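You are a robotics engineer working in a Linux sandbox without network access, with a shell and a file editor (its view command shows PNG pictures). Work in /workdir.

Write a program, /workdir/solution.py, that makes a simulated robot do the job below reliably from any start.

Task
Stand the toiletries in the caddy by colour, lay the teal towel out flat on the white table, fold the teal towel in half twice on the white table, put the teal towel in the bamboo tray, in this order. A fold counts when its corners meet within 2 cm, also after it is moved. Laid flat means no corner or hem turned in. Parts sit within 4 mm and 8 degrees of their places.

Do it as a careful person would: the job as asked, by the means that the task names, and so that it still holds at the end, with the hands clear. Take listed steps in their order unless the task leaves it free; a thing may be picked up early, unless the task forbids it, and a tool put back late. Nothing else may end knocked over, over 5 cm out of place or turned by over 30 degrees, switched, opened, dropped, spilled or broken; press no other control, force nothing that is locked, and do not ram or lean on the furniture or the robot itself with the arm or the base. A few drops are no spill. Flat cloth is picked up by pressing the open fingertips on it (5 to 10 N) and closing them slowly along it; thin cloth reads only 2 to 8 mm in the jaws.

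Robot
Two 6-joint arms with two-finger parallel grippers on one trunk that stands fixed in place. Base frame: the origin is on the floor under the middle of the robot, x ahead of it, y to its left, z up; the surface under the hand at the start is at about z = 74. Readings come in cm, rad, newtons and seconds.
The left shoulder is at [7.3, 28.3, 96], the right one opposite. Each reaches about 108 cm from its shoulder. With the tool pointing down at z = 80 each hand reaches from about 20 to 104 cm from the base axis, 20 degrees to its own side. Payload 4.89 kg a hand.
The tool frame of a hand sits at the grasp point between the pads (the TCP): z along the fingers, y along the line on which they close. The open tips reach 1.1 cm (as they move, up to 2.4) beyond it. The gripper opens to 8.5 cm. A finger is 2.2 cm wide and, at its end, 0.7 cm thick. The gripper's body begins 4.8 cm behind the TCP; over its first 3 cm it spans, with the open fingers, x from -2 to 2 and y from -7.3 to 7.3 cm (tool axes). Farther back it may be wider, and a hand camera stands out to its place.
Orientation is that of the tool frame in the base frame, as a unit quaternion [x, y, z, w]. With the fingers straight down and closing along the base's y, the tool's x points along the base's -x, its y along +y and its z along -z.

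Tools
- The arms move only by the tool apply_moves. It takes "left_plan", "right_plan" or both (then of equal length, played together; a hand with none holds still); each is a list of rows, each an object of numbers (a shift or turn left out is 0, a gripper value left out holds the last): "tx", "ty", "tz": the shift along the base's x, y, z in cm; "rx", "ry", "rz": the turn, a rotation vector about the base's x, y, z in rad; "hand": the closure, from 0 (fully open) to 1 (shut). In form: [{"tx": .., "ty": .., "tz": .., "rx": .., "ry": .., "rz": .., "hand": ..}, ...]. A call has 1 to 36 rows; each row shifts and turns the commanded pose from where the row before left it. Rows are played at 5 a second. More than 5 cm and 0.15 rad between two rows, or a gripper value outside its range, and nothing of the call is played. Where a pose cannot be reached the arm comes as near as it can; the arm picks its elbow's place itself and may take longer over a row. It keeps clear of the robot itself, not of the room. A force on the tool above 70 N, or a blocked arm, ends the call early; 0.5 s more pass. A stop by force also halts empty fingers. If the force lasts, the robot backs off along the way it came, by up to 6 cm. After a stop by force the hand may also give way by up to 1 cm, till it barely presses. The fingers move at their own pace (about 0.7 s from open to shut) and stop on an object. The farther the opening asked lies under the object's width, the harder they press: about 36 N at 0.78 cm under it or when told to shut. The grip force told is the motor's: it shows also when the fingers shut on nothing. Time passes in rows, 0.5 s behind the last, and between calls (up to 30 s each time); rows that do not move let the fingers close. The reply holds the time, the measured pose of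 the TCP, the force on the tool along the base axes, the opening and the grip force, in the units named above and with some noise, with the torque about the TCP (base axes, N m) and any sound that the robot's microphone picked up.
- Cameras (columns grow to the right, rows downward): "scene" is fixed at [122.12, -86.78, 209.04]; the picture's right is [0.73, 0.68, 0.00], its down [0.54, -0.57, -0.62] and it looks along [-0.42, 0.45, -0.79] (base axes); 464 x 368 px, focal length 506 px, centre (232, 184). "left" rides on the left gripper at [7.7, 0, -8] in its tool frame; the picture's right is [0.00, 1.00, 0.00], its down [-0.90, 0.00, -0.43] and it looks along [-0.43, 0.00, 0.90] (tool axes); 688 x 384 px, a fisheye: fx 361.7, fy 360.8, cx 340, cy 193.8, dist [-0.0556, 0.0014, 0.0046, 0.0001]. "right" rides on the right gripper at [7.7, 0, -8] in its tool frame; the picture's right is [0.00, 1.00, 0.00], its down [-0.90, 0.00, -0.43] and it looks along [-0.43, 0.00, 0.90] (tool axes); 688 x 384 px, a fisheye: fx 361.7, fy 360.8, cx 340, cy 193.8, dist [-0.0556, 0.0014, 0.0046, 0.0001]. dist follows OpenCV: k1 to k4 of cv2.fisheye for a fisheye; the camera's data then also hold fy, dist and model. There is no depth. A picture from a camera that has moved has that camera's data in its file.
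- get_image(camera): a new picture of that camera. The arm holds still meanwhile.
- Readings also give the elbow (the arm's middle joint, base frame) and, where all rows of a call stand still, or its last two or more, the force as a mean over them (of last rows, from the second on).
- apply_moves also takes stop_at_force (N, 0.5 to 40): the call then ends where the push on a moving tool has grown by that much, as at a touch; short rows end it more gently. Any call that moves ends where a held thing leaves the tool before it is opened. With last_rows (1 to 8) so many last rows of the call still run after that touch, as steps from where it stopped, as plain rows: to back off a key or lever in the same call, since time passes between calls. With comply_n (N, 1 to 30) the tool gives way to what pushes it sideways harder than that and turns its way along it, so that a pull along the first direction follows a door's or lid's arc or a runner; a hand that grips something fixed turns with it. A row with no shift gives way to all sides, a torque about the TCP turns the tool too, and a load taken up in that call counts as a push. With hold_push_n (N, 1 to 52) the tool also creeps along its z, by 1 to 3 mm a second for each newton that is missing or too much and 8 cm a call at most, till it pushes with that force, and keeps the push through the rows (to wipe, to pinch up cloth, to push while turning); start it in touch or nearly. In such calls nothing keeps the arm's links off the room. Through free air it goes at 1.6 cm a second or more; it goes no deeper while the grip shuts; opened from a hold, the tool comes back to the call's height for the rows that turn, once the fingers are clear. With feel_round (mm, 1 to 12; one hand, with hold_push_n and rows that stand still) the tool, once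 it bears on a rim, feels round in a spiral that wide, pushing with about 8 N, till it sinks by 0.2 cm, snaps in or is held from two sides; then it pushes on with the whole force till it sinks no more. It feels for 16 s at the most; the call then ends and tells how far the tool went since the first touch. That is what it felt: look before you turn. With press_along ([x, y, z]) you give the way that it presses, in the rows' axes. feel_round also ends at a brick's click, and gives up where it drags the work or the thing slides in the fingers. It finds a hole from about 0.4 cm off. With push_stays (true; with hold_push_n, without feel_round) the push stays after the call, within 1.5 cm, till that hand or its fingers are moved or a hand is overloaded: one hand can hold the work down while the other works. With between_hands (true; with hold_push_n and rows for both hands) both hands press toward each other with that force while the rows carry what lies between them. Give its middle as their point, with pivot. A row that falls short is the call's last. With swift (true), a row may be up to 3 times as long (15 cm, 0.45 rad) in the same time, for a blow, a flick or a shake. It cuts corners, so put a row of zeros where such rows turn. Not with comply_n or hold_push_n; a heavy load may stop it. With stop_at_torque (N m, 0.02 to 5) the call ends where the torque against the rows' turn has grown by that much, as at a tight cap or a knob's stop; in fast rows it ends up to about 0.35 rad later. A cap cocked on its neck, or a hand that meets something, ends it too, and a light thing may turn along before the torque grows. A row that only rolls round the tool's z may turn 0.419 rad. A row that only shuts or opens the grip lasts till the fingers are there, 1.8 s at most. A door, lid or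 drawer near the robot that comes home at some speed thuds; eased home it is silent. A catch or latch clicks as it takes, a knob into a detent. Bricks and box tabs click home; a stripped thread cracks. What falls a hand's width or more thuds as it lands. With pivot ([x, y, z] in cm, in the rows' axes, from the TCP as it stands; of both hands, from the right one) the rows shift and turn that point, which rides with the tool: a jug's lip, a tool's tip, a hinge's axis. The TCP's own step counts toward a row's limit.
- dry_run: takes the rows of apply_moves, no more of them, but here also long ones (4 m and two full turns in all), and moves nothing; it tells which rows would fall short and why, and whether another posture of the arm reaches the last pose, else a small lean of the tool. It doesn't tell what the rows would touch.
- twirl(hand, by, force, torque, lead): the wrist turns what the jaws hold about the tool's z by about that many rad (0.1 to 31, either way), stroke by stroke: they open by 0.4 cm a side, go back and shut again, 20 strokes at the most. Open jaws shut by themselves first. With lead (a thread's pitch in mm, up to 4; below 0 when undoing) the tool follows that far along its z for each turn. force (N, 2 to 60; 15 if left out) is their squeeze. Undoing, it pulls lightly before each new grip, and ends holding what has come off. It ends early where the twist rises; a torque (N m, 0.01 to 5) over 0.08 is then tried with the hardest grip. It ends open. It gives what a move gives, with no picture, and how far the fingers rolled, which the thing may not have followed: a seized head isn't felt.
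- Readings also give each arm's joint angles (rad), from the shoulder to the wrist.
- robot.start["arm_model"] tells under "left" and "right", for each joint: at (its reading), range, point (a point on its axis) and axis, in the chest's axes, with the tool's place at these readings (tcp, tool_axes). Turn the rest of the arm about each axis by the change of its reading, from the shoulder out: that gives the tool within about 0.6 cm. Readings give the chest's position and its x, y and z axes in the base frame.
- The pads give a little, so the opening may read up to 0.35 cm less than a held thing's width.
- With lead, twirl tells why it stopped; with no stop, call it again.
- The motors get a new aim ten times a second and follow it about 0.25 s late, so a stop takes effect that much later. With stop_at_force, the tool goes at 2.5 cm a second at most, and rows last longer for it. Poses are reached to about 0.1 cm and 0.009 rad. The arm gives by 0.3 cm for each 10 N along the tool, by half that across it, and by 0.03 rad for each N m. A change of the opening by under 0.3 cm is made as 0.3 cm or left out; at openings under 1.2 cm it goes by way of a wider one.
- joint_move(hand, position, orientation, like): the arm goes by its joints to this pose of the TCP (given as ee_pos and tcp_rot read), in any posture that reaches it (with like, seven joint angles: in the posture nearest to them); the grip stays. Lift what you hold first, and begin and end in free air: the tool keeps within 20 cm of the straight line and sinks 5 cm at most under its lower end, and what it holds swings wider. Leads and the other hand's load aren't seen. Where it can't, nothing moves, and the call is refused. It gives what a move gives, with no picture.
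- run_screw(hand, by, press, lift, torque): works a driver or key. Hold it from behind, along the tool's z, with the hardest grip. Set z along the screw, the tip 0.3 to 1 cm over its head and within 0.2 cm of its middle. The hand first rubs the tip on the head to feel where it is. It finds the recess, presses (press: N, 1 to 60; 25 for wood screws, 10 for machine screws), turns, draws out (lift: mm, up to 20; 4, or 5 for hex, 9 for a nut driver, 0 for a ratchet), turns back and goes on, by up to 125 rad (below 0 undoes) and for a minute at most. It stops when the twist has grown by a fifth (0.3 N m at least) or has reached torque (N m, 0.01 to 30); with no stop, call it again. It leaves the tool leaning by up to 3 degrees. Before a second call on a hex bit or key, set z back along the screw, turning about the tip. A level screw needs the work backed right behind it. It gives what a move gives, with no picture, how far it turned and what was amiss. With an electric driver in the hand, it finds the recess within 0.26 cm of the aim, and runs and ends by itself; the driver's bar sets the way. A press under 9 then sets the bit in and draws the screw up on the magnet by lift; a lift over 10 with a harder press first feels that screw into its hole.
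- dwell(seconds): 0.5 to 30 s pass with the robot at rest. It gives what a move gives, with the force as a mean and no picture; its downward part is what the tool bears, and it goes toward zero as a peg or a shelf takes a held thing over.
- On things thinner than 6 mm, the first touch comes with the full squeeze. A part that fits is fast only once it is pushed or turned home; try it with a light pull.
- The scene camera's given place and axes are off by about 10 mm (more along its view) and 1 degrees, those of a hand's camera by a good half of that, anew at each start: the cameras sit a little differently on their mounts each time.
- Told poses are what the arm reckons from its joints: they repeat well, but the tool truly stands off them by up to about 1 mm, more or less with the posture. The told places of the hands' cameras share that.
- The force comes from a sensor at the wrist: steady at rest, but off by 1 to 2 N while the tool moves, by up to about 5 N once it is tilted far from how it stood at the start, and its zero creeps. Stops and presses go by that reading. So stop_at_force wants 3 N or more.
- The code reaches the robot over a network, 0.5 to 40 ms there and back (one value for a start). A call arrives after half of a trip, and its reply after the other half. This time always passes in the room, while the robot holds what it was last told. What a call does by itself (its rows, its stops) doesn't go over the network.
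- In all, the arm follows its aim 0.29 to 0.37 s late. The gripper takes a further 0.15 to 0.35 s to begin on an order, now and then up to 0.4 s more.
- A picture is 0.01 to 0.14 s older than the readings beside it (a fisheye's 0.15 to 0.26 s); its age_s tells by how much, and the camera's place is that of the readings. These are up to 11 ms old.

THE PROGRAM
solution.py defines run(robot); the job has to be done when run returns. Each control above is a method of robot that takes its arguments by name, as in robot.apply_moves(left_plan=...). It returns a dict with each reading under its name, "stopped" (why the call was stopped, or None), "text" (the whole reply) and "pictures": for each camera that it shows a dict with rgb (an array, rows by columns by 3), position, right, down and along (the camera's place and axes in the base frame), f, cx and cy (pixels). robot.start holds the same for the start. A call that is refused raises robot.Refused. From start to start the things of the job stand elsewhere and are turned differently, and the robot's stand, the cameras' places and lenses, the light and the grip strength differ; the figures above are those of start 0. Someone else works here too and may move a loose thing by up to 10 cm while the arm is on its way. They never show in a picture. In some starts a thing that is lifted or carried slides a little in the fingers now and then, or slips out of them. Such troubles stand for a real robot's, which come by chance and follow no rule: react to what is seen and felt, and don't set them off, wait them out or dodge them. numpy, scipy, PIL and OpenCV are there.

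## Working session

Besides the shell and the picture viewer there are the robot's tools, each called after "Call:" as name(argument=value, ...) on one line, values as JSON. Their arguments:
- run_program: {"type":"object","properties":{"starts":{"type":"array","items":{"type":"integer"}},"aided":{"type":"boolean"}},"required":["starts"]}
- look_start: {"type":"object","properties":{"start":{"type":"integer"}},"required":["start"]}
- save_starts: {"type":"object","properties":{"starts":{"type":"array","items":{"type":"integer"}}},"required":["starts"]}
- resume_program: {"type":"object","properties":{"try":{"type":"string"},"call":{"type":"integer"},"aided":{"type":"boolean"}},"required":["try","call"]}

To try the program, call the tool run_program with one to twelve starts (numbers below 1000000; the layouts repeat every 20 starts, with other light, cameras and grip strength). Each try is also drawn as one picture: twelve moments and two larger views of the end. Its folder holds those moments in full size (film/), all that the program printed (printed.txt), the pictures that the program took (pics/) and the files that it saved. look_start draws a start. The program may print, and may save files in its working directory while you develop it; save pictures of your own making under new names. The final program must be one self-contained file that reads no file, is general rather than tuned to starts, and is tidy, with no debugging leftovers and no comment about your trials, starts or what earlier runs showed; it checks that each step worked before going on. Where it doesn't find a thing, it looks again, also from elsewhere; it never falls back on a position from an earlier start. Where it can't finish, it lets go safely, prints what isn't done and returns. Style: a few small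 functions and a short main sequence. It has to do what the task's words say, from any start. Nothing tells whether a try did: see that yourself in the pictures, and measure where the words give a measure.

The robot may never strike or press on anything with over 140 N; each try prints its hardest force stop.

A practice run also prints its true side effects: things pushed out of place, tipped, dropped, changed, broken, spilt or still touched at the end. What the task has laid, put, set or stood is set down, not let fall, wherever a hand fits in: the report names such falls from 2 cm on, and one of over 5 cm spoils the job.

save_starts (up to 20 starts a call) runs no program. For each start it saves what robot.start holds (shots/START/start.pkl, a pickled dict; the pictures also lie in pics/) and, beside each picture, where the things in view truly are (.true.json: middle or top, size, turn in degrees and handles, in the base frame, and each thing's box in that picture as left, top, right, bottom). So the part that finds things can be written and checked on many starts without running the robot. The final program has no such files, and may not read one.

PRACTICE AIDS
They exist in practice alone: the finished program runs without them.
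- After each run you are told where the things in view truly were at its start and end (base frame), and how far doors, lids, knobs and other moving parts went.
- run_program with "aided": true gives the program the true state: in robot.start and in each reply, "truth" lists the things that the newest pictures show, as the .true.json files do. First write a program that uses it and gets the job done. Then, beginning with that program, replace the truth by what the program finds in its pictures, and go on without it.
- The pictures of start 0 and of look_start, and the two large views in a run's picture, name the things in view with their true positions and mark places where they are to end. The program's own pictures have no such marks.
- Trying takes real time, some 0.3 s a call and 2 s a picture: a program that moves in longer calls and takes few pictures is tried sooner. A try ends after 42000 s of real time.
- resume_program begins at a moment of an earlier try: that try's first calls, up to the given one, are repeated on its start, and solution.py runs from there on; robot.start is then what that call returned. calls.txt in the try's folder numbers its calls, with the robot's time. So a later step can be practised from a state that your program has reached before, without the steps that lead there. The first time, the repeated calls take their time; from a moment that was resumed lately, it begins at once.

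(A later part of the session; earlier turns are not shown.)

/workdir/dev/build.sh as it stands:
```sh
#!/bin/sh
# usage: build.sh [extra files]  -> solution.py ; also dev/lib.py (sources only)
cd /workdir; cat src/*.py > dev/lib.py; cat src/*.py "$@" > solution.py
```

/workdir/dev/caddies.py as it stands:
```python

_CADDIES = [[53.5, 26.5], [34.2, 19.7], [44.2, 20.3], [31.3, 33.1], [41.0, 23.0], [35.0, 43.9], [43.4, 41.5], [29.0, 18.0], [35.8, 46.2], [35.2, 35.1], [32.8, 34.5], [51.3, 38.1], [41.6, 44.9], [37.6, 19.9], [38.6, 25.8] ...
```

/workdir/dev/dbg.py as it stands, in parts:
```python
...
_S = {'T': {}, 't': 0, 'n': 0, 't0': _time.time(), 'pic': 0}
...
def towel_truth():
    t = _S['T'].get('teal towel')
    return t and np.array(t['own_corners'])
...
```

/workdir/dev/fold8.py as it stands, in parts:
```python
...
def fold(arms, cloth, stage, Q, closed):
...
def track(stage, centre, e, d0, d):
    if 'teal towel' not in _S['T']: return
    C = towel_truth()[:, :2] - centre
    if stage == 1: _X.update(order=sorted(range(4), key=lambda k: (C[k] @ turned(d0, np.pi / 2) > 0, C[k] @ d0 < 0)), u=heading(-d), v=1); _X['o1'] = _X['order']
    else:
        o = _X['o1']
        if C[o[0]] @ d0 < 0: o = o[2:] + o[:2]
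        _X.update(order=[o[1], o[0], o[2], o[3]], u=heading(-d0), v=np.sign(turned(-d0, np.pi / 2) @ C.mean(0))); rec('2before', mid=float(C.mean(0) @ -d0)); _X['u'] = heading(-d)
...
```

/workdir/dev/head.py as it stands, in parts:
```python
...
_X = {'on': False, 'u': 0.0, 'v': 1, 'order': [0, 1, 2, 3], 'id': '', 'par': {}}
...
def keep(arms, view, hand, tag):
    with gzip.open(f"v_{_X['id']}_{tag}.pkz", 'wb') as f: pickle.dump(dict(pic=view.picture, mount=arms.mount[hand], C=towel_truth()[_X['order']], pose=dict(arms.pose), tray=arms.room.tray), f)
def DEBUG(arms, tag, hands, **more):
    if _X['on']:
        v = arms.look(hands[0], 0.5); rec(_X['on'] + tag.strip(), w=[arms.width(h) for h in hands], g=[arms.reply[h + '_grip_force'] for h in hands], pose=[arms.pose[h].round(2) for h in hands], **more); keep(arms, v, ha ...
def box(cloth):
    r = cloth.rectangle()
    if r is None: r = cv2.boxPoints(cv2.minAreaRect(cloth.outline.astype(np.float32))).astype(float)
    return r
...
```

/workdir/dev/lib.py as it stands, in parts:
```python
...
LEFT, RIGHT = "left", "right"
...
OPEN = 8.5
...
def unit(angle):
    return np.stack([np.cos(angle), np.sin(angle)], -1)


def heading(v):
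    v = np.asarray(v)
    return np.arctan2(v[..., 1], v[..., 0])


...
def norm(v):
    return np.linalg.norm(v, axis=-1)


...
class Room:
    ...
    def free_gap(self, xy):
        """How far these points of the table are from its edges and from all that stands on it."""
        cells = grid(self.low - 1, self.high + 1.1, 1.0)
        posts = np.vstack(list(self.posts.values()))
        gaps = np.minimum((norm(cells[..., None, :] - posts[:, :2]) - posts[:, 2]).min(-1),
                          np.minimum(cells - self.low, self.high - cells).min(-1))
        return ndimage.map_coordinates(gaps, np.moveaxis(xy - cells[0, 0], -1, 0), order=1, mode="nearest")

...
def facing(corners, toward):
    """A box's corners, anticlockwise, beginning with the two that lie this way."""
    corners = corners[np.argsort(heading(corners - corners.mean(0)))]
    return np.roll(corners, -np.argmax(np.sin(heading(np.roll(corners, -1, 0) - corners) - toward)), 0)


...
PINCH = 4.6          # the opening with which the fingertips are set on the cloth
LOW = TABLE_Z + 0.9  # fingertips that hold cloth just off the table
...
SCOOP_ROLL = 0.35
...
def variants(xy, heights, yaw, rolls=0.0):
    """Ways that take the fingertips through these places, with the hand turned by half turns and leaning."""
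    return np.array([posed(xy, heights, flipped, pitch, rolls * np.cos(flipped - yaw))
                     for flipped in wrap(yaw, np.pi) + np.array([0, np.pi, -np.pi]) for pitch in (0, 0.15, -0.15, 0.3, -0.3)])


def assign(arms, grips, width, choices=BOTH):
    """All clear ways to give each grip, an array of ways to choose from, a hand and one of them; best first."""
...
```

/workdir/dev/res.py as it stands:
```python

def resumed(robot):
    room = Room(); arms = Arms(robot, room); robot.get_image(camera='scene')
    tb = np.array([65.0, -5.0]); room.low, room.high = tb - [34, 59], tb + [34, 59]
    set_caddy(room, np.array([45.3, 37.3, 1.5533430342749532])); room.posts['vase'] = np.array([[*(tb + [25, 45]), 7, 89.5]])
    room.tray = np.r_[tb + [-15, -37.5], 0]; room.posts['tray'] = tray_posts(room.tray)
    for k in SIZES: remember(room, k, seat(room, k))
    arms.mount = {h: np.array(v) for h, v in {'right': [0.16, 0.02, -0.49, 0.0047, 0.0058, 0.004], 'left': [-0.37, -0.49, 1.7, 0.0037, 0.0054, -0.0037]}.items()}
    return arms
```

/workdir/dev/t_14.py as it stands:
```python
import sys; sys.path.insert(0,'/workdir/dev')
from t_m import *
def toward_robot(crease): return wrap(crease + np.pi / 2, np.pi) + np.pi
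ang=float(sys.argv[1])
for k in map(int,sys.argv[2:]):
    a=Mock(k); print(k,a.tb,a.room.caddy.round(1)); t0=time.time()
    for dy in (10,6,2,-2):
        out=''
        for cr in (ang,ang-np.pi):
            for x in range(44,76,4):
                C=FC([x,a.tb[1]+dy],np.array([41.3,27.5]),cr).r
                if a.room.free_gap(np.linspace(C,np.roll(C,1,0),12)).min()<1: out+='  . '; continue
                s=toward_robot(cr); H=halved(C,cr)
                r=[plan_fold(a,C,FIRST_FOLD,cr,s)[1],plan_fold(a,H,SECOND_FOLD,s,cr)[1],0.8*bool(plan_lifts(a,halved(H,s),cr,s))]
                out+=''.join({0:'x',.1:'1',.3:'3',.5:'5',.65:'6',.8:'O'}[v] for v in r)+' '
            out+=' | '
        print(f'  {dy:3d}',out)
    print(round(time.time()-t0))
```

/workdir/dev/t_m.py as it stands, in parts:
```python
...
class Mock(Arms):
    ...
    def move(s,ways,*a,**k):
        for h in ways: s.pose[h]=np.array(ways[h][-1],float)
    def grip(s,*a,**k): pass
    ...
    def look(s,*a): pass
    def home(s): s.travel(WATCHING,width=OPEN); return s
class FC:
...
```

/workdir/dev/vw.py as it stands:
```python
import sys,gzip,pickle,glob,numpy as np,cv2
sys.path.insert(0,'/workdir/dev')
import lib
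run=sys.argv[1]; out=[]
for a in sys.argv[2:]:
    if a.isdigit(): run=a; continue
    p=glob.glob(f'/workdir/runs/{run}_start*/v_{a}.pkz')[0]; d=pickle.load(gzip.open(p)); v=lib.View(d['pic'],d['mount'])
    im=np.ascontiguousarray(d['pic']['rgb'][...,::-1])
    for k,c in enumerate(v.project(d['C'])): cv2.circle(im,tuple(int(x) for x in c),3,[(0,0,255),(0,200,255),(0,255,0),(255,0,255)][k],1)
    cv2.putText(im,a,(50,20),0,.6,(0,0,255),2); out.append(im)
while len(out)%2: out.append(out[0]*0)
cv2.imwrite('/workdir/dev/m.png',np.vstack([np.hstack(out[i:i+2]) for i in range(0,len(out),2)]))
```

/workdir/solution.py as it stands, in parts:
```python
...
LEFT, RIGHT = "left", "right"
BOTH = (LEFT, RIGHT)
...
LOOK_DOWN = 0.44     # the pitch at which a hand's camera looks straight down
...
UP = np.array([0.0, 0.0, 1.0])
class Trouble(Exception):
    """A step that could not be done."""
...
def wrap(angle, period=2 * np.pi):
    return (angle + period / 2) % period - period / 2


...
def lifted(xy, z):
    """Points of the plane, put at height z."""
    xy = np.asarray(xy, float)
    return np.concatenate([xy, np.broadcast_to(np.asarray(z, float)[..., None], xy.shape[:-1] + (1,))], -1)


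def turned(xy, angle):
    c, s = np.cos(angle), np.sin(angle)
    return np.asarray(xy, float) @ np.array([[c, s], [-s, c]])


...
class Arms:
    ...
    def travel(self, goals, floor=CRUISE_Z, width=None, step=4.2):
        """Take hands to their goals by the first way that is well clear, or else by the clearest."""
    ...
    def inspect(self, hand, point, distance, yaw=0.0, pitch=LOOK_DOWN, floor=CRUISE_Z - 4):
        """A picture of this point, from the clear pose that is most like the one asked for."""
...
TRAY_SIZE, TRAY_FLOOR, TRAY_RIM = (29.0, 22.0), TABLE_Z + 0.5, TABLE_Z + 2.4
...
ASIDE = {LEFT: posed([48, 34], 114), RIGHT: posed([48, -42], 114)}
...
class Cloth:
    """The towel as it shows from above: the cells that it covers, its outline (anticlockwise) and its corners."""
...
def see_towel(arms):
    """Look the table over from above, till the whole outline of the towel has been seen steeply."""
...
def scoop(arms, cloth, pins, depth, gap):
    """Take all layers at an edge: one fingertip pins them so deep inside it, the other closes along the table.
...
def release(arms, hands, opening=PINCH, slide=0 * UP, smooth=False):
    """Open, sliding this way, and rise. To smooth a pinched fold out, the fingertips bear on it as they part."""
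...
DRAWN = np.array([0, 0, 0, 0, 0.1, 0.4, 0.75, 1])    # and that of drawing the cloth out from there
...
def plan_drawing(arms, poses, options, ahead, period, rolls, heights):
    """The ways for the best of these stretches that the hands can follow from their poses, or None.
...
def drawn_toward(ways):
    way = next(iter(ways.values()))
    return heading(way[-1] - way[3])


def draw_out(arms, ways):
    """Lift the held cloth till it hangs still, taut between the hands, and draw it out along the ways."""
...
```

```bash
cd /workdir; cat > src/h_fold.py <<'E'


# ---------------------------------------------------------------- folding the towel

# With how many hands an edge is held, how deep, how far from its ends and with what gap; how far beyond the other edge
# it is aimed and how far aside, for the layers shift as they bend; how high it is let go, and with what opening.
Fold = collections.namedtuple("Fold", "hands depth inset gap beyond aside height opening")
FIRST_FOLD = Fold(2, 3.8, 2.0, 0.8, 0.7, 0.6, 1.1, 3.0)
SECOND_FOLD = Fold(1, 4.6, 5.0, 1.1, 0.9, 0.0, 1.5, 3.6)
CARRY_DEPTH, CARRY_ASIDE = 7.0, 2.0
Q = dict(gap3=0.0, roll3=0.0, open3=7.0, slide3=0.4, z3=1.8)  #D


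def halved(corners, toward):
    """The corners of a box once it is folded in half this way."""
    a, b, c, d = facing(corners, toward)
    return np.array([a, b, (b + c) / 2, (a + d) / 2])


def plan_fold(arms, corners, fold, toward, other):
    """Ways for the hands that lay an edge over on the opposite one, which lies toward, or None; and their last roll.

    Each begins where the open hand is set down and goes on where it has shut. The other fold is made toward other.
    """
    a, b, c, d = facing(corners, toward + np.pi)
    along, over = unit(heading(b - a)), unit(heading(c + d - a - b))
    shares = np.array([0, 0, 0.03, 0.25, 0.45, 0.55, 0.75, 0.9, 1])
    lines = [(first + inset + fold.depth * over, last + inset + fold.aside * unit(other) - (fold.depth - fold.beyond) * over)
             for first, last, inset in ((a, d, fold.inset * along), (b, c, -fold.inset * along))]
    lines = sorted(lines, key=lambda line: -line[0] @ unit(other))[:fold.hands]
    arch = 0.85 * np.minimum(shares, 1 - shares) * norm(lines[0][0] - lines[0][1]) + 1.5 * (shares > 0) * (shares < 0.4)
    landing = np.outer(np.arange(len(shares)) == 0, -(fold.depth + 1) / 2 * over)
    for roll in (0.8, 0.65, 0.5):
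        rolls = np.r_[0, np.interp(shares[1:], [0, 0.5, 1], [-SCOOP_ROLL, 0.1, roll])]
        grips = [variants(p + np.outer(shares, q - p) + landing, LOW + fold.height * shares + arch,
                          heading(over) + np.pi / 2, rolls) for p, q in lines]
        for ways in assign(arms, grips, PINCH)[:1]:
            return ways, roll
    return None, 0


def plan_lifts(arms, corners, first, second):
    """Ways for the right hand to take the twice folded towel by its open end and lift it till it hangs, best first."""
    a, b, c, d = facing(corners, second)
    ahead, hang = heading(a + b - c - d), norm(a + b - c - d) / 2 - CARRY_DEPTH
    pin = (a + b) / 2 - CARRY_DEPTH * unit(ahead) + CARRY_ASIDE * unit(first)
    ways = variants(pin + np.outer([4, 0, 0, -4, 3 - hang], unit(ahead)), LOW + np.array([-2, 0, 1.2, 7, hang + 5]),
                    ahead + np.pi / 2, SCOOP_ROLL * np.array([0, 0.2, 1, 1, 0.6]))
    return [lift[RIGHT] for lift in assign(arms, [ways], OPEN, [RIGHT])]
E
sh dev/build.sh dev/caddies.py dev/head.py; cat > dev/t_15.py <<'E'
import sys; sys.path.insert(0,'/workdir/dev')
from t_m import *
for k in map(int,sys.argv[1:]):
    a=Mock(k); print(k,a.tb,a.room.caddy.round(1)); t0=time.time()
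    for deg in (0,25,50,70,90,110,130,155):
        cr=np.radians(deg); out=''
        for dy in (14,8,3,-2,-10):
            for x in range(48,79,6):
                C=FC([x,a.tb[1]+dy],np.array([41.3,27.5]),cr).r
                if a.room.free_gap(np.linspace(C,np.roll(C,1,0),12)).min()<1: out+=' .  '; continue
                r=max(([plan_fold(a,C,FIRST_FOLD,f,s)[1],plan_fold(a,halved(C,f),SECOND_FOLD,s,f)[1],0.8*bool(plan_lifts(a,halved(halved(C,f),s),f,s))] for f in (cr+np.pi/2,cr-np.pi/2) for s in (cr,cr+np.pi)),key=lambda r:(min(r),sum(r)))
                out+=''.join({0:'x',.5:'5',.65:'6',.8:'O'}[v] for v in r)+' '
            out+='|'
        print(f'  {deg:4d}',out)
E
(python dev/t_15.py 2 17 0 > dev/o1.txt &  python dev/t_15.py 1 18 > dev/o2.txt; wait); cat dev/o1.txt dev/o2.txt
```

```text
2 [65. -5.] [44.2 20.3  1.7]
     0  .   .   .   .  xxO  .  | .   .   .   .  xxO  .  | .   .   .   .  xxO  .  | .   .   .   .  xxO  .  | .  OOO OOO 6OO 5xO  .  |
    25  .   .   .   .   .   .  | .   .   .   .   .   .  | .   .   .  xOO xOO  .  | .   .  OOO OOO xOO  .  | .   .   .   .   .   .  |
    50  .   .   .   .  xOO  .  | .   .   .  xOO xOO  .  | .   .  OOO xOO xOO  .  | .   .   .   .  xOO  .  | .   .   .   .   .   .  |
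    70  .   .   .  OOO xOO xOO | .   .   .  OOO xOO xOO | .   .   .  xOO xOO xOO | .   .   .  xOO xOO xOO | .   .   .   .   .   .  |
    90  .   .   .  56O OOO xOO | .   .   .  xOO OOO xOO | .   .   .  6OO OOO xOO | .   .   .  xOO OOO xOO | .   .   .   .   .   .  |
   110  .   .   .   .  xOO xOO | .   .   .   .  xOO xOO | .   .   .   .  xOO xOO | .   .   .   .  xOO xOO | .   .   .   .   .  xOO |
   130  .   .   .   .   .   .  | .   .   .   .   .   .  | .   .   .   .  xOO  .  | .   .   .  5OO xOO  .  | .   .   .   .  xOO  .  |
   155  .   .   .   .   .   .  | .   .   .   .  x6O  .  | .   .   .   .  xOO  .  | .   .   .  xOO xOO  .  | .   .   .  OOO xOO  .  |
17 [60.  0.] [39.9 25.9  1.3]
     0  .   .   .  OxO xxO  .  | .   .   .  6xO xxO  .  | .   .   .  xxO xxO  .  |OOO xOO xOO xxO xxO  .  |OOO 6OO OOO 5xO xxO  .  |
    25  .   .   .   .   .   .  | .   .   .  5OO  .   .  | .  OOO OOO xOO  .   .  | .  OOO OOO xOO  .   .  | .   .   .   .   .   .  |
    50  .   .   .  6OO  .   .  | .   .  OOO 6OO  .   .  | .  OOO OOO xOO  .   .  | .   .   .  xOO  .   .  | .   .   .   .   .   .  |
    70  .   .  OOO OOO xOO  .  | .   .  OOO 6OO xOO  .  | .  6OO OOO 6OO xOO  .  | .   .  OOO xOO xOO  .  | .   .   .   .   .   .  |
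    90  .   .   .  6OO xOO xOO | .   .  xOO OOO xOO xOO | .   .  6OO OOO xOO xOO | .   .  6OO OOO xOO xOO | .   .   .   .   .  xOO |
   110  .   .   .  xOO xOO  .  | .   .   .  xOO xOO  .  | .   .   .  xOO xOO  .  | .   .   .   .  xOO  .  | .   .   .   .  xOO  .  |
   130  .   .   .   .   .   .  | .   .   .  xOO  .   .  | .   .   .  xOO  .   .  | .   .  5OO xOO  .   .  | .   .   .  OOO  .   .  |
   155  .   .   .  xxO  .   .  | .   .   .  OOO  .   .  | .   .  OOO xOO  .   .  | .   .  OOO xOO  .   .  | .   .  OOO OOO  .   .  |
0 [ 70. -10.] [53.5 26.5 -1.5]
     0  .   .   .   .   .   .  | .   .  OOO xOO xxO xxO | .   .  OOO OOO xxO xxO | .   .  OOO OOO xxO xxO | .   .  OOO OOO 6xO xxO |
    25  .   .   .   .  xOO xxO | .   .   .  xOO xOO xOO | .   .   .  OOO xOO xOO | .   .   .  xOO xOO xxO | .   .   .   .   .   .  |
    50  .   .   .   .  xOO xOO | .   .   .  xOO xOO xOO | .   .   .  xOO xOO xOO | .   .   .   .   .  xOO | .   .   .   .   .   .  |
    70  .   .   .   .  xOO xOO | .   .   .   .  xOO xOO | .   .   .  xOO xOO xOO | .   .   .  xOO xOO xOO | .   .   .   .   .   .  |
    90  .   .   .   .   .  xOO | .   .   .   .   .  xOO | .   .   .   .  5OO xOO | .  OOO OOO O6O 6OO xOO | .   .   .   .   .   .  |
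   110  .   .   .   .   .   .  | .   .   .   .   .  xOO | .   .   .  OOO xOO xOO | .   .   .   .   .  xOO | .   .   .   .   .   .  |
   130  .   .   .   .   .   .  | .   .   .   .  xOO xOO | .   .   .  OOO xOO xOO | .   .   .   .  xOO xOO | .   .   .   .   .  xOO |
   155  .   .   .   .   .  xOO | .   .   .   .   .  xOO | .   .   .   .  xOO xOO | .   .   .  OOO xOO xOO | .   .   .   .  OOO xOO |
1 [ 55. -10.] [34.2 19.7 -1.6]
     0  .   .  6xO xxO  .   .  | .   .  OxO xxO  .   .  | .   .  OxO xxO  .   .  |5OO 6OO OxO xxO  .   .  |xOO OOO OxO xxO  .   .  |
    25  .   .   .   .   .   .  | .  OOO 66O  .   .   .  |OOO OOO 6OO  .   .   .  |OOO OOO xOO  .   .   .  | .   .   .   .   .   .  |
    50  .  OOO 5OO  .   .   .  | .  6OO 6OO  .   .   .  |OOO 6OO xOO  .   .   .  | .   .  xOO  .   .   .  | .   .   .   .   .   .  |
    70  .  OOO 6OO xOO  .   .  | .  OOO 5OO xOO  .   .  |6OO OOO 5OO xOO  .   .  | .  6OO xOO xOO  .   .  | .   .   .   .   .   .  |
    90  .  xOO O6O xOO xOO  .  | .  xOO OOO xOO xOO  .  | .  xOO OOO xOO xOO  .  | .  O6O OOO xOO xOO  .  | .   .   .   .  xOO  .  |
   110  .   .  xOO xOO  .   .  | .   .  xOO xOO  .   .  | .   .  OOO xOO  .   .  | .   .   .  xOO  .   .  | .   .   .  xOO  .   .  |
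   130  .   .   .   .   .   .  | .   .  OOO  .   .   .  | .  OOO OOO  .   .   .  | .  5OO 6OO  .   .   .  | .   .   .   .   .   .  |
   155  .   .  O6O  .   .   .  | .   .  OOO  .   .   .  | .   .  OOO  .   .   .  | .  O6O 6OO  .   .   .  | .  xOO 6OO  .   .   .  |
18 [65. -5.] [45.3 37.3  1.6]
     0  .  OOO xOO xOO xxO  .  | .  OOO OOO xOO xxO  .  | .  OOO OOO xOO xxO  .  | .  OOO OOO OOO xxO  .  | .  OOO OOO OOO 5xO  .  |
    25  .   .  OOO OOO xOO  .  | .   .  OOO xOO xOO  .  | .   .  OOO xOO xOO  .  | .   .  OOO OOO xOO  .  | .   .   .   .   .   .  |
    50  .   .  OOO 6OO xOO  .  | .   .  OOO xOO xOO  .  | .   .  OOO xOO xOO  .  | .   .   .   .  xOO  .  | .   .   .   .   .   .  |
    70  .   .  6OO OOO xOO xOO | .   .  5OO OOO xOO xOO | .  OOO OOO xOO xOO xOO | .   .   .  xOO xOO xOO | .   .   .   .   .   .  |
    90  .   .   .  xOO OOO xOO | .   .   .  OOO OOO xOO |OOO OOO OOO OOO OOO xOO |OOO OOO OOO OOO 6OO xOO | .   .   .   .   .   .  |
   110  .   .   .   .  xOO xOO | .  OOO OOO xOO xOO xOO | .  OOO OOO OOO xOO xOO | .   .   .   .  xOO xOO | .   .   .   .   .  xOO |
   130  .   .   .  xOO xOO  .  | .   .  OOO xOO xOO  .  | .   .  OOO xOO xOO  .  | .   .   .  5OO xOO  .  | .   .   .   .  xOO  .  |
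   155  .   .   .  xOO xOO  .  | .   .   .  xOO xOO  .  | .   .  OOO xOO xOO  .  | .   .  OOO xOO xOO  .  | .   .   .  OOO xOO  .  |
```

```bash
cd /workdir; python - <<'E'
def sub(f,a,b):
    s=open(f).read(); assert s.count(a)==1,(f,a,s.count(a)); open(f,'w').write(s.replace(a,b))
sub('src/h_fold.py','[-SCOOP_ROLL, 0.1, roll]','[-SCOOP_ROLL * (fold.gap > 1), 0.1, roll]')
E
sh dev/build.sh dev/caddies.py dev/head.py; sed -i 's/^ang=float/SECOND_FOLD=SECOND_FOLD._replace(hands=2,inset=2.0)\nang=float/; s/plan_lifts(a,halved(H,s),cr,s)/plan_lifts(a,halved(H,s),s,cr)/' dev/t_14.py
(python dev/t_15.py 2 1 > dev/o1.txt &  python dev/t_14.py 1.57 2 17 1 > dev/o2.txt; wait); cat dev/o1.txt dev/o2.txt
```

```text
2 [65. -5.] [44.2 20.3  1.7]
     0  .   .   .   .  xxO  .  | .   .   .   .  xxO  .  | .   .   .   .  xxO  .  | .   .   .   .  OxO  .  | .  OOO OOO OOO 5xO  .  |
    25  .   .   .   .   .   .  | .   .   .   .   .   .  | .   .   .  OOO xOO  .  | .   .  OOO OOO xOO  .  | .   .   .   .   .   .  |
    50  .   .   .   .  5OO  .  | .   .   .  OOO xOO  .  | .   .  OOO OOO xOO  .  | .   .   .   .  xOO  .  | .   .   .   .   .   .  |
    70  .   .   .  OOO OOO xOO | .   .   .  OOO OOO xOO | .   .   .  OOO OOO xOO | .   .   .  OOO xOO xOO | .   .   .   .   .   .  |
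    90  .   .   .  56O OOO 6OO | .   .   .  xOO OOO 6OO | .   .   .  6OO OOO 6OO | .   .   .  5OO OOO 6OO | .   .   .   .   .   .  |
   110  .   .   .   .  xOO xOO | .   .   .   .  xOO xOO | .   .   .   .  5OO xOO | .   .   .   .  OOO xOO | .   .   .   .   .  xOO |
   130  .   .   .   .   .   .  | .   .   .   .   .   .  | .   .   .   .  xOO  .  | .   .   .  6OO OOO  .  | .   .   .   .  OOO  .  |
   155  .   .   .   .   .   .  | .   .   .   .  x6O  .  | .   .   .   .  xOO  .  | .   .   .  OOO xOO  .  | .   .   .  OOO OOO  .  |
1 [ 55. -10.] [34.2 19.7 -1.6]
     0  .   .  OxO xxO  .   .  | .   .  OxO xxO  .   .  | .   .  OxO xxO  .   .  |6OO 6OO OxO xxO  .   .  |xOO OOO OxO xxO  .   .  |
    25  .   .   .   .   .   .  | .  OOO 66O  .   .   .  |OOO OOO OOO  .   .   .  |OOO OOO 6OO  .   .   .  | .   .   .   .   .   .  |
    50  .  OOO OOO  .   .   .  | .  OOO OOO  .   .   .  |OOO OOO OOO  .   .   .  | .   .  OOO  .   .   .  | .   .   .   .   .   .  |
    70  .  OOO 6OO xOO  .   .  | .  OOO 6OO xOO  .   .  |OOO OOO 6OO xOO  .   .  | .  6OO 6OO xOO  .   .  | .   .   .   .   .   .  |
    90  .  xOO OOO 6OO xOO  .  | .  xOO OOO 6OO xOO  .  | .  xOO OOO 6OO xOO  .  | .  O6O OOO OOO xOO  .  | .   .   .   .  xOO  .  |
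   110  .   .  xOO xOO  .   .  | .   .  xOO xOO  .   .  | .   .  OOO xOO  .   .  | .   .   .  xOO  .   .  | .   .   .  xOO  .   .  |
   130  .   .   .   .   .   .  | .   .  OOO  .   .   .  | .  OOO OOO  .   .   .  | .  5OO OOO  .   .   .  | .   .   .   .   .   .  |
   155  .   .  O6O  .   .   .  | .   .  OOO  .   .   .  | .   .  OOO  .   .   .  | .  O6O 6OO  .   .   .  | .  OOO 6OO  .   .   .  |
2 [65. -5.] [44.2 20.3  1.7]
   10   .   .   .   .   .   . 56O 5xO  |   .   .   .   .   .   . x6O x6O  | 
    6   .   .   .   .   .   . x6O xxO  |   .   .   .   .   .   . x6O xxO  | 
    2   .   .   .   .   .   . x6O xOO  |   .   .   .   .   .   . x6O xxO  | 
   -2   .   .   .   .   .   . x5O xOO  |   .   .   .   .   .   . xxO xxO  | 
6
17 [60.  0.] [39.9 25.9  1.3]
   10   .   .   .   . xxO x6O xxO xxO  |   .   .   .   . 6OO 66O 56O xxO  | 
    6   .   .   .   . 5xO 56O 5OO 5xO  |   .   .   .   . xOO 56O x6O xxO  | 
    2   .   .   .   . 55O 5OO 6OO xxO  |   .   .   .   . xOO x6O x6O xxO  | 
   -2   .   .   .   . x5O xOO xOO xxO  |   .   .   .   . 5OO 56O 56O xxO  | 
8
1 [ 55. -10.] [34.2 19.7 -1.6]
   10   .   .   . 65O 5OO 66O 5xO xxO  |   .   .   . OOO OOO OOO OxO xxO  | 
    6   .   .   . 55O 5OO O6O xxO xxO  |   .   .   . 6OO OOO 66O 6xO 5xO  | 
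    2   .   .   . 5xO 66O 56O xxO xxO  |   .   .   . 5OO 6OO 5OO 5xO xxO  | 
   -2   .   .   . 6OO 6OO 6OO 6xO xxO  |   .   .   . xOO 5OO xOO xxO xxO  | 
9
```

```bash
cd /workdir; cat >> src/h_fold.py <<'E'


def fold_over(arms, cloth, fold, toward, other):
    """Fold the towel in half. Returns whether the hands found it where it was seen."""
    ways, roll = plan_fold(arms, cloth.box(), fold, toward, other)
    if not ways:
        raise Trouble("there is no room to fold the towel")
    TRACK(3 - fold.hands, cloth.middle, toward, other, roll=roll, pitch=[w[0, 4] for w in ways.values()], hands=list(ways))  #D
    if not scoop(arms, cloth, {hand: way[1] for hand, way in ways.items()}, fold.depth, fold.gap):
        return False
    DEBUG(arms, "pinched", list(ways))  #D
    arms.move({hand: way[2:] for hand, way in ways.items()}, step=1.6)
    DEBUG(arms, "down", list(ways))  #D
    release(arms, list(ways), fold.opening, 0.3 * UP)
    return True


def put_in_tray(arms, cloth, first, second):
    """Take the folded towel by its open end, let it hang and lay it in the tray. Returns by how much that turned it."""
    room, extra = arms.room, 3.0
    a, b, c, d = facing(cloth.box(), second)
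    ahead, length = heading(a + b - c - d), norm(a + b - c - d) / 2
    start, hang = [0.8 - length / 2 - extra, CARRY_ASIDE * np.sin(first - ahead)], length - CARRY_DEPTH + 0.3
    options = np.array([[*room.tray[:2] + turned(start, way), wrap(way), hang + extra, 0]
                        for way in (room.tray[2], room.tray[2] + np.pi)])
    heights = TRAY_FLOOR + np.r_[[hang + 5] * 4, hang + 0.5, Q['z3'] + 0.95 * (1 - DRAWN[5:]) * (hang + extra)]
    for lift in plan_lifts(arms, cloth.box(), first, second):
        if ways := plan_drawing(arms, {RIGHT: lift[-1]}, options, ahead, 2 * np.pi, 0.2 + (Q['roll3'] - 0.2) * DRAWN ** 2, heights):
            TRACK(3, cloth.middle, 0, 0, pitch=lift[0, 4])  #D
            if not scoop(arms, cloth, {RIGHT: lift[1]}, CARRY_DEPTH, Q['gap3']):
                return None
            DEBUG(arms, "pinched", [RIGHT])  #D
            TRACK(4, cloth.middle, drawn_toward(ways) - ahead, 0)  #D
            arms.move({RIGHT: lift[2:]}, step=2.0)
            draw_out(arms, ways)
            release(arms, [RIGHT], Q['open3'], lifted(Q['slide3'] * unit(drawn_toward(ways)), 0))
            return drawn_toward(ways) - ahead
    raise Trouble("there is no way to take the towel to the tray")
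E
cat > dev/track.py <<'E'
def g1(a): return ' '.join(f'{v:.1f}' for v in np.ravel(a))
def TRACK(stage, centre, a, b, **more):
    if 'teal towel' not in _S['T']: return
    C = towel_truth()[:, :2] - centre
    if stage == 1:
        _X.update(order=sorted(range(4), key=lambda k: (C[k] @ unit(b) < 0, C[k] @ unit(a) < 0)), u=a, v=np.sign(np.sin(b - a)), on='1'); _X['o1'] = _X['order']; rec('1before', mid=centre, **more)
    elif stage == 2:
        o = _X.get('o1') or sorted(range(4), key=lambda k: (C[k] @ unit(a) < 0, towel_truth()[k, 2]))
        _X.update(order=[o[0], o[1], o[3], o[2]], u=a, v=np.sign(np.sin(b - a)), on='2'); rec('2before', mid=centre, **more)
    elif stage == 3: _X['on'] = '3'; rec('3before', **more)
    else: _X['u'] += a
def views(arms, cloth, tag, which=(0, 1, 2), corners=slice(0, 4)):
    C = towel_truth()[_X['order']]; c = C[corners].mean(0); hand = LEFT if c[1] > 3 else RIGHT; yaw = heading(cloth.middle - c[:2])
    arms.travel({h: ASIDE[h] for h in BOTH if h != hand})
    for k, (p, yaw, pitch, distance) in enumerate(((c, 0, LOOK_DOWN, 24), (lifted(cloth.middle, 75), 0, LOOK_DOWN, 32), (c, wrap(yaw), -0.35, 22))):
        if k in which: keep(arms, arms.inspect(hand, p, distance, yaw, pitch, floor=80), hand, f'{tag}view{k}')
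E
cat > dev/main_r5.py <<'E'
_rec = rec
def rec(tag, **more):
    _rec(tag, **more); C = towel_truth()[_X['order']]; R = np.c_[turned(C[:, :2] - C[0, :2], -_X['u']) * [1, _X['v']], C[:, 2] - 74]
    print(_S['n'], tag, 'c0', g1(C[0, :2]), 'x', g1(R[1:, 0]), 'y', g1(R[1:, 1]), 'z', g1(R[:, 2]), 'w', g1(more.get('w', [])), 'g', g1(more.get('g', [])), more.get('roll', ''), more.get('pitch', ''))
def run(robot):
    arms = resumed(robot); cloth = see_towel(arms)
    if '1' in STEPS:
        fold_over(arms, cloth, FIRST_FOLD, T1, T2); cloth = see_towel(arms); rec('1done')
    if '2' in STEPS:
        fold_over(arms, cloth, SECOND_FOLD, T2, T1); cloth = see_towel(arms); rec('2done'); views(arms, cloth, '2', (2,))
    if '3' in STEPS:
        if STEPS == '3': _X.update(order=list(np.argsort(towel_truth()[:, 2])), u=T2, v=np.sign(np.sin(T1 - T2)))
        put_in_tray(arms, cloth, T1, T2); arms.grip(BOTH, [OPEN]); arms.look(RIGHT); cloth.middle = arms.room.tray[:2]; views(arms, cloth, '3', (2,)); rec('3done')
E
cat > dev/q.py <<'E'
T1, T2, STEPS = np.pi, -1.57, '123'
E
cat > dev/br.sh <<'E'
sh dev/build.sh dev/caddies.py dev/head.py dev/res.py dev/track.py dev/q.py dev/main_r5.py dev/dbg.py; python -m py_compile solution.py
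E
sh dev/br.sh; head -1 runs/032_start38/rec.jsonl | cut -c1-400; cat > dev/t_16.py <<'E'
import sys; sys.path.insert(0,'/workdir/dev')
from t_m import *
G['DEBUG']=lambda *a,**k: None
FC.box=Cloth.box; FC.middle=property(lambda s:s.r.mean(0)); FC.area=600
G['TRACK']=lambda *a,**k: print(a,k)
a=Mock(18); c=FC([59.3,-2.3],np.array([41.3,27.5]),1.57); print(fold_over(a,c,FIRST_FOLD,np.pi,-1.57)); c.r=halved(c.r,np.pi); print(fold_over(a.home(),c,SECOND_FOLD,-1.57,np.pi)); c.r=halved(c.r,-1.57); print(put_in_tray(a.home(),c,np.pi,-1.57))
E
python dev/t_16.py
```

```text
{"id": "", "call": 8, "tag": "1before", "R": [[0.0, -0.0, 0.3], [-41.21, -0.07, 0.6], [0.35, 27.52, 0.4], [-41.56, 27.63, 0.3]], "C": [[73.1, -23.0, 74.3], [72.2, 18.2, 74.6], [45.6, -24.0, 74.4], [44.5, 17.9, 74.3]], "u": -1.5472575306884075, "open": 1.0, "top": 74.8, "par": {}, "roll": 0.8, "over": -1.5472575306884075}
(1, array([59.3, -2.3]), 3.141592653589793, -1.57) {'roll': 0.8, 'pitch': [np.float64(0.0), np.float64(0.0)], 'hands': ['right', 'left']}
True
(2, array([52.43, -2.29]), -1.57, 3.141592653589793) {'roll': 0.8, 'pitch': [np.float64(0.0)], 'hands': ['right']}
True
(3, array([ 52.42, -12.62]), 0, 0) {'pitch': np.float64(0.0)}
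(4, array([ 52.42, -12.62]), np.float64(4.713185307179586), 0) {}
4.713185307179586
```

Call:
resume_program(try="015_start38", call=304, aided=true)

```text
start 38: the program ran to its end; ended at 657 s after 91 calls; force stops 0; side effects: none; picture: runs/034_start38/film.png
truly, at the start (base frame, cm): caddy middle [45.3, 37.3, 75.8], turned 89.0 degrees; shampoo miniature middle [63.8, 43.8, 79.0], turned -124.0 degrees; shower gel miniature middle [62.3, 27.2, 78.6], turned 53.0 degrees; lotion miniature middle [68.7, 8.4, 78.4], turned -4.0 degrees; after-sun miniature middle [41.3, 17.1, 78.2], turned 111.0 degrees; wrapped soap middle [74.8, 24.5, 77.3], turned -31.0 degrees; teal towel middle [49.2, -9.2, 76.1], its own corners [[43.7, 0.8, 74.5], [41.0, -10.1, 74.5], [40.0, -21.0, 74.6], [45.9, -1.0, 79.2]], 28% lying open; white table top [65.0, -5.0, 74.0], turned -90.0 degrees; bamboo tray top [50.0, -42.5, 74.5], turned -90.0 degrees; round vase middle [90.0, 40.0, 81.6], turned -90.0 degrees
truly, at the end (base frame, cm): caddy middle [45.3, 37.3, 75.8], turned 89.0 degrees; shampoo miniature middle [45.1, 27.3, 79.8], turned -124.0 degrees; shower gel miniature middle [45.2, 32.3, 79.4], turned 54.0 degrees; lotion miniature middle [45.3, 37.3, 79.2], turned -4.0 degrees; after-sun miniature middle [45.4, 42.3, 79.0], turned 111.0 degrees; wrapped soap middle [45.5, 47.4, 78.1], turned -91.0 degrees; teal towel middle [50.2, -42.5, 75.8], its own corners [[60.2, -49.2, 74.8], [59.1, -47.4, 74.8], [58.7, -47.7, 78.4], [60.9, -49.6, 76.6]], 27% lying open; white table top [65.0, -5.0, 74.0], turned -90.0 degrees; bamboo tray top [50.0, -42.5, 74.5], turned -90.0 degrees; bamboo tray middle [50.0, -42.5, 75.2], turned -90.0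 degrees
8 1before c0 45.6 -24.0 x -27.5 1.1 -26.6 y -1.0 -41.9 -42.2 z 0.4 0.3 0.3 0.6 w  g  0.8 [np.float64(0.0), np.float64(0.0)]
22 1pinched c0 47.1 -24.0 x -24.1 1.1 -23.1 y -0.8 -41.9 -42.2 z 0.4 0.2 0.3 0.3 w 0.9 0.8 g 2.0 3.0  
25 1down c0 47.0 -24.0 x -4.1 1.2 -2.8 y 0.4 -41.8 -41.4 z 0.4 1.4 0.3 1.5 w 0.8 0.8 g 0.5 1.0  
34 1done c0 47.0 -24.0 x -3.6 1.2 -1.0 y 0.2 -41.8 -41.1 z 0.4 2.1 0.3 3.7 w  g   
34 2before c0 47.0 -24.0 x 0.2 -41.1 -41.8 y -3.6 -1.0 1.2 z 0.4 2.1 3.7 0.3 w  g  0.8 [np.float64(0.0)]
44 2pinched c0 47.0 -23.7 x 0.1 -40.5 -40.0 y 3.2 3.2 -0.4 z 0.3 0.4 0.5 1.0 w 1.3 g 6.4  
47 2down c0 47.0 -24.0 x 0.2 -2.5 -4.1 y 3.2 3.0 -0.4 z 0.3 0.4 4.5 3.9 w 1.1 g 1.7  
56 2done c0 47.0 -24.0 x 0.2 0.4 -0.8 y 3.2 2.9 -0.2 z 0.3 0.3 1.3 2.1 w  g   
62 3before c0 47.0 -24.0 x 0.2 0.4 -0.8 y 3.2 2.9 -0.2 z 0.3 0.3 1.3 2.1 w  g   0.0
72 3pinched c0 47.5 -19.4 x 1.9 2.2 -0.4 y 1.9 1.7 0.5 z 0.7 1.0 1.8 5.6 w 1.6 g 18.5  
77 3up c0 38.0 -47.0 x 1.8 2.2 -1.0 y 1.1 1.3 0.8 z 20.2 20.9 21.5 24.9 w 1.4 g 14.9  
80 3down c0 55.7 -47.0 x 1.7 2.0 -1.9 y 1.2 1.3 0.7 z 2.5 3.5 4.3 7.0 w 1.4 g 14.8  
91 3done c0 59.1 -47.4 x 1.1 1.9 -0.4 y 1.8 2.2 0.3 z 0.8 0.8 2.6 4.4 w  g
```

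```bash
cd /workdir; grep -v cloth runs/034_start38/log.txt | cut -c1-330; grep -v cloth runs/032_start38/log.txt | cut -c1-330 | head -8; python dev/vw.py 034 _1pinched _1down _2pinched _2down _2view2 _3view2
```

```text
8/522 1before [[0.0, 0.0, 0.4], [-27.5, -1.0, 0.3], [1.1, -41.9, 0.3], [-26.6, -42.2, 0.6]] 1.0 74.8 {'mid': array([58.61, -2.59]), 'roll': 0.8, 'pitch': [np.float64(0.0), np.float64(0.0)], 'hands': ['right', 'left']}
14/529    drift [([-0.0, -0.0], 1), ([-0.2, -0.0], 0)]
18/541    stack 0.21 [ 0.1 -0.7  2.4]
18/541    stack 0.24 [0.6 0.8 2. ]
22/549 1pinched [[0.0, 0.0, 0.4], [-24.1, -0.8, 0.2], [1.1, -41.9, 0.3], [-23.1, -42.2, 0.3]] 0.93 76.0 {'w': [0.88, 0.84], 'g': [2.0, 3.0], 'pose': [array([ 69.19, -20.98,  74.41,  -1.55,  -0.  ,  -0.  ]), array([68.16, 16.23, 74.37,  1.59, -0.  ,  0.  ])]}
25/555 1down [[0.0, 0.0, 0.4], [-4.1, 0.4, 1.4], [1.2, -41.8, 0.3], [-2.8, -41.4, 1.5]] 0.45 76.9 {'w': [0.8, 0.76], 'g': [0.5, 1.0], 'pose': [array([ 48.76, -22.36,  75.82,  -1.54,  -0.01,   0.8 ]), array([47.79, 15.35, 75.85,  1.59, -0.01, -0.79])]}
34/568 1done [[0.0, 0.0, 0.4], [-3.6, 0.2, 2.1], [1.2, -41.8, 0.3], [-1.0, -41.1, 3.7]] 0.45 77.7 
34/568 2before [[0.0, -0.0, 0.4], [0.2, -3.6, 2.1], [-41.1, -1.0, 3.7], [-41.8, 1.2, 0.3]] 0.45 77.7 {'mid': array([52.26, -3.1 ]), 'roll': 0.8, 'pitch': [np.float64(0.0)], 'hands': ['right']}
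38/572    drift [([-0.0, -0.0], 5)]
40/579    stack 0.33 [0.1 0.1 3.5]
44/585 2pinched [[0.0, -0.0, 0.3], [0.1, 3.2, 0.4], [-40.5, 3.2, 0.5], [-40.0, -0.4, 1.0]] 0.51 76.6 {'w': [1.32], 'g': [6.4], 'pose': [array([51.07, 13.76, 74.48,  0.04, -0.01, -0.19])]}
47/593 2down [[0.0, -0.0, 0.3], [0.2, 3.2, 0.4], [-2.5, 3.0, 4.5], [-4.1, -0.4, 3.9]] 0.27 79.7 {'w': [1.12], 'g': [1.7], 'pose': [array([ 52.17, -20.42,  76.39,   0.04,  -0.01,   0.8 ])]}
56/604 2done [[0.0, -0.0, 0.3], [0.2, 3.2, 0.3], [0.4, 2.9, 1.3], [-0.8, -0.2, 2.1]] 0.28 77.9 
62/610 3before [[0.0, -0.0, 0.3], [0.2, 3.2, 0.3], [0.4, 2.9, 1.3], [-0.8, -0.2, 2.1]] 0.28 77.9 {'pitch': np.float64(0.0)}
66/615    drift [([0.4, -0.2], 13)]
68/621    stack 0.95 [-1.  -0.6  4. ]
72/630 3pinched [[0.0, -0.0, 0.7], [1.9, 1.9, 1.0], [2.2, 1.7, 1.8], [-0.4, 0.5, 5.6]] 0.23 79.9 {'w': [1.56], 'g': [18.5], 'pose': [array([ 49.89, -18.02,  74.93,   0.03,  -0.01,   0.35])]}
77/640 3up [[0.0, -0.0, 20.2], [1.8, 1.1, 20.9], [2.2, 1.3, 21.5], [-1.0, 0.8, 24.9]] 0.09 99.0 {'w': [1.44], 'g': [14.9], 'pose': [array([ 37.04, -44.57,  94.28,   1.56,   0.  ,   0.2 ])]}
80/645 3down [[0.0, -0.0, 2.5], [1.7, 1.2, 3.5], [2.0, 1.3, 4.3], [-1.9, 0.7, 7.0]] 0.23 81.3 {'w': [1.4], 'g': [14.8], 'pose': [array([ 54.87, -44.49,  76.46,   1.58,  -0.  ,   0.  ])]}
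91/657 3done [[0.0, -0.0, 0.8], [1.1, 1.8, 0.8], [1.9, 2.2, 2.6], [-0.4, 0.3, 4.4]] 0.27 78.6 
91/657 wall 387
8/522 1before [[0.0, -0.0, 0.3], [-41.2, -0.1, 0.6], [0.4, 27.5, 0.4], [-41.6, 27.6, 0.3]] 1.0 74.8 {'roll': 0.8, 'over': np.float64(-1.5472575306884075)}
14/528    drift [([0.2, -0.0], 1), ([-0.2, -0.0], 0)]
18/540    stack 0.11 [ 0.1 -0.3  0.6]
18/540    stack 0.06 [0.7 0.2 3.3]
22/546 1pinched [[0.0, -0.0, 0.3], [-37.9, 0.7, 0.2], [0.2, 27.7, 0.4], [-38.2, 27.1, 0.3]] 0.96 75.7 {'w': [0.64, 0.8], 'g': [9.4, 2.8], 'pose': [array([70.45, 14.97, 74.42,  0.02, -0.15, -0.07]), array([46.54, 14.71, 74.58,  0.03, -0.3 , -0.03])]}
25/554 1down [[0.0, -0.0, 0.3], [-3.8, 1.8, 1.9], [0.2, 27.7, 0.4], [-3.5, 27.8, 2.0]] 0.51 77.1 {'w': [0.6, 0.68], 'g': [8.4, 0.9], 'pose': [array([ 70.25, -19.45,  76.  ,   0.03,  -0.15,   0.8 ]), array([ 46.62, -20.17,  76.08,   0.02,  -0.3 ,   0.8 ])]}
34/567 1done [[0.0, -0.0, 0.3], [0.2, 1.6, 1.8], [0.2, 27.8, 0.4], [-1.0, 27.9, 1.6]] 0.51 75.8 
40/572 2before [[0.0, 0.0, 0.4], [0.1, -1.2, 1.6], [-26.2, -0.2, 1.8], [-27.8, -0.4, 0.3]] 0.51 75.8 {'roll': 0.8, 'mid': array([ 58.69, -12.7 ])}
```

View /workdir/dev/m.png

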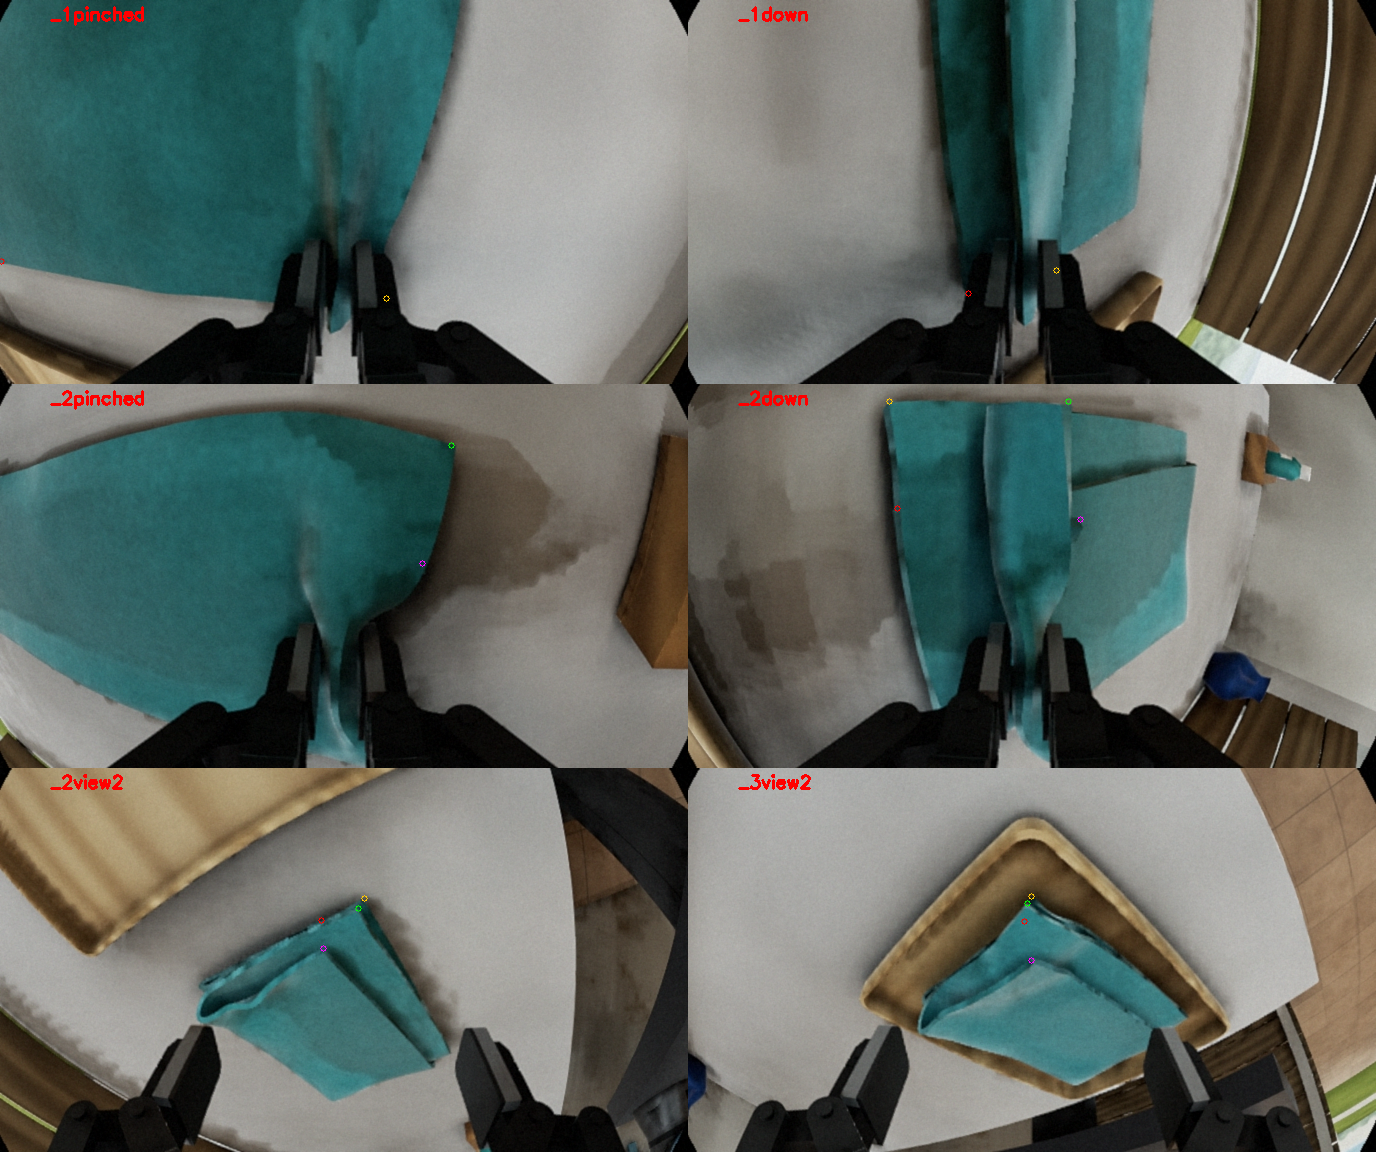

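```bash
cd /workdir; python - <<'E'
def sub(f,a,b):
    s=open(f).read(); assert s.count(a)==1,(f,a,s.count(a)); open(f,'w').write(s.replace(a,b))
sub('src/h_fold.py','[-SCOOP_ROLL * (fold.gap > 1), 0.1, roll]','[-fold.roll, 0.1, roll]')
sub('src/h_fold.py','"hands depth inset gap beyond','"hands depth inset gap roll beyond')
sub('src/h_fold.py','Fold(2, 3.8, 2.0, 0.8, 0.7','Fold(2, 3.8, 2.0, 0.8, 0.05, 0.7')
sub('src/h_fold.py','Fold(1, 4.6, 5.0, 1.1, 0.9','Fold(1, 4.6, 5.0, 1.1, 0.25, 0.9')
E
echo "T1, T2, STEPS = np.pi, -1.57, '12'" > dev/q.py; sh dev/br.sh
```

```text
(no output)
```

Call:
resume_program(try="015_start38", call=304, aided=true)

```text
start 38: the program ran to its end; ended at 608 s after 62 calls; force stops 0; side effects: none; picture: runs/035_start38/film.png
truly, at the start (base frame, cm): caddy middle [45.3, 37.3, 75.8], turned 89.0 degrees; shampoo miniature middle [63.8, 43.8, 79.0], turned -124.0 degrees; shower gel miniature middle [62.3, 27.2, 78.6], turned 53.0 degrees; lotion miniature middle [68.7, 8.4, 78.4], turned -4.0 degrees; after-sun miniature middle [41.3, 17.1, 78.2], turned 111.0 degrees; wrapped soap middle [74.8, 24.5, 77.3], turned -31.0 degrees; teal towel middle [49.2, -9.2, 76.1], its own corners [[43.7, 0.8, 74.5], [41.0, -10.1, 74.5], [40.0, -21.0, 74.6], [45.9, -1.0, 79.2]], 28% lying open; white table top [65.0, -5.0, 74.0], turned -90.0 degrees; bamboo tray top [50.0, -42.5, 74.5], turned -90.0 degrees; round vase middle [90.0, 40.0, 81.6], turned -90.0 degrees
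truly, at the end (base frame, cm): caddy middle [45.3, 37.3, 75.8], turned 89.0 degrees; shampoo miniature middle [45.1, 27.3, 79.8], turned -124.0 degrees; shower gel miniature middle [45.2, 32.3, 79.4], turned 54.0 degrees; lotion miniature middle [45.3, 37.3, 79.2], turned -4.0 degrees; after-sun miniature middle [45.4, 42.3, 79.0], turned 111.0 degrees; wrapped soap middle [45.5, 47.4, 78.1], turned -91.0 degrees; teal towel middle [51.9, -13.5, 75.2], its own corners [[45.4, -24.1, 74.9], [45.6, -23.5, 74.3], [46.4, -23.3, 76.6], [45.1, -23.7, 75.4]], 26% lying open; white table top [65.0, -5.0, 74.0], turned -90.0 degrees; bamboo tray top [50.0, -42.5, 74.5], turned -90.0 degrees; bamboo tray middle [50.0, -42.5, 75.2], turned -90.0 degrees
8 1before c0 45.6 -24.0 x -27.5 1.1 -26.6 y -1.0 -41.9 -42.2 z 0.4 0.3 0.3 0.6 w  g  0.8 [np.float64(0.0), np.float64(0.0)]
22 1pinched c0 45.8 -23.7 x -24.3 0.1 -23.5 y -0.7 -41.9 -41.3 z 0.4 0.3 0.3 0.7 w 0.8 1.0 g 2.0 6.1  
25 1down c0 45.7 -23.7 x -3.5 -0.1 -1.2 y 0.6 -41.9 -41.0 z 0.4 2.0 0.3 3.0 w 0.8 0.8 g 1.1 0.1  
34 1done c0 45.7 -23.7 x 0.2 -0.1 1.3 y 0.5 -41.9 -40.2 z 0.4 1.3 0.3 0.9 w  g   
34 2before c0 45.7 -23.7 x 0.5 -40.2 -41.9 y 0.2 1.3 -0.1 z 0.4 1.3 0.9 0.3 w  g  0.8 [np.float64(0.0)]
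44 2pinched c0 45.6 -23.3 x 0.5 -37.5 -39.1 y 0.2 0.9 -1.0 z 0.4 1.2 3.5 0.6 w 1.2 g 3.9  
47 2down c0 45.6 -23.5 x 0.5 -0.0 -3.8 y 0.2 0.3 -0.9 z 0.4 1.0 3.0 3.5 w 1.1 g 0.9  
56 2done c0 45.6 -23.5 x 0.6 0.2 -0.2 y 0.2 0.5 -0.8 z 0.3 0.9 1.4 2.6 w  g
```

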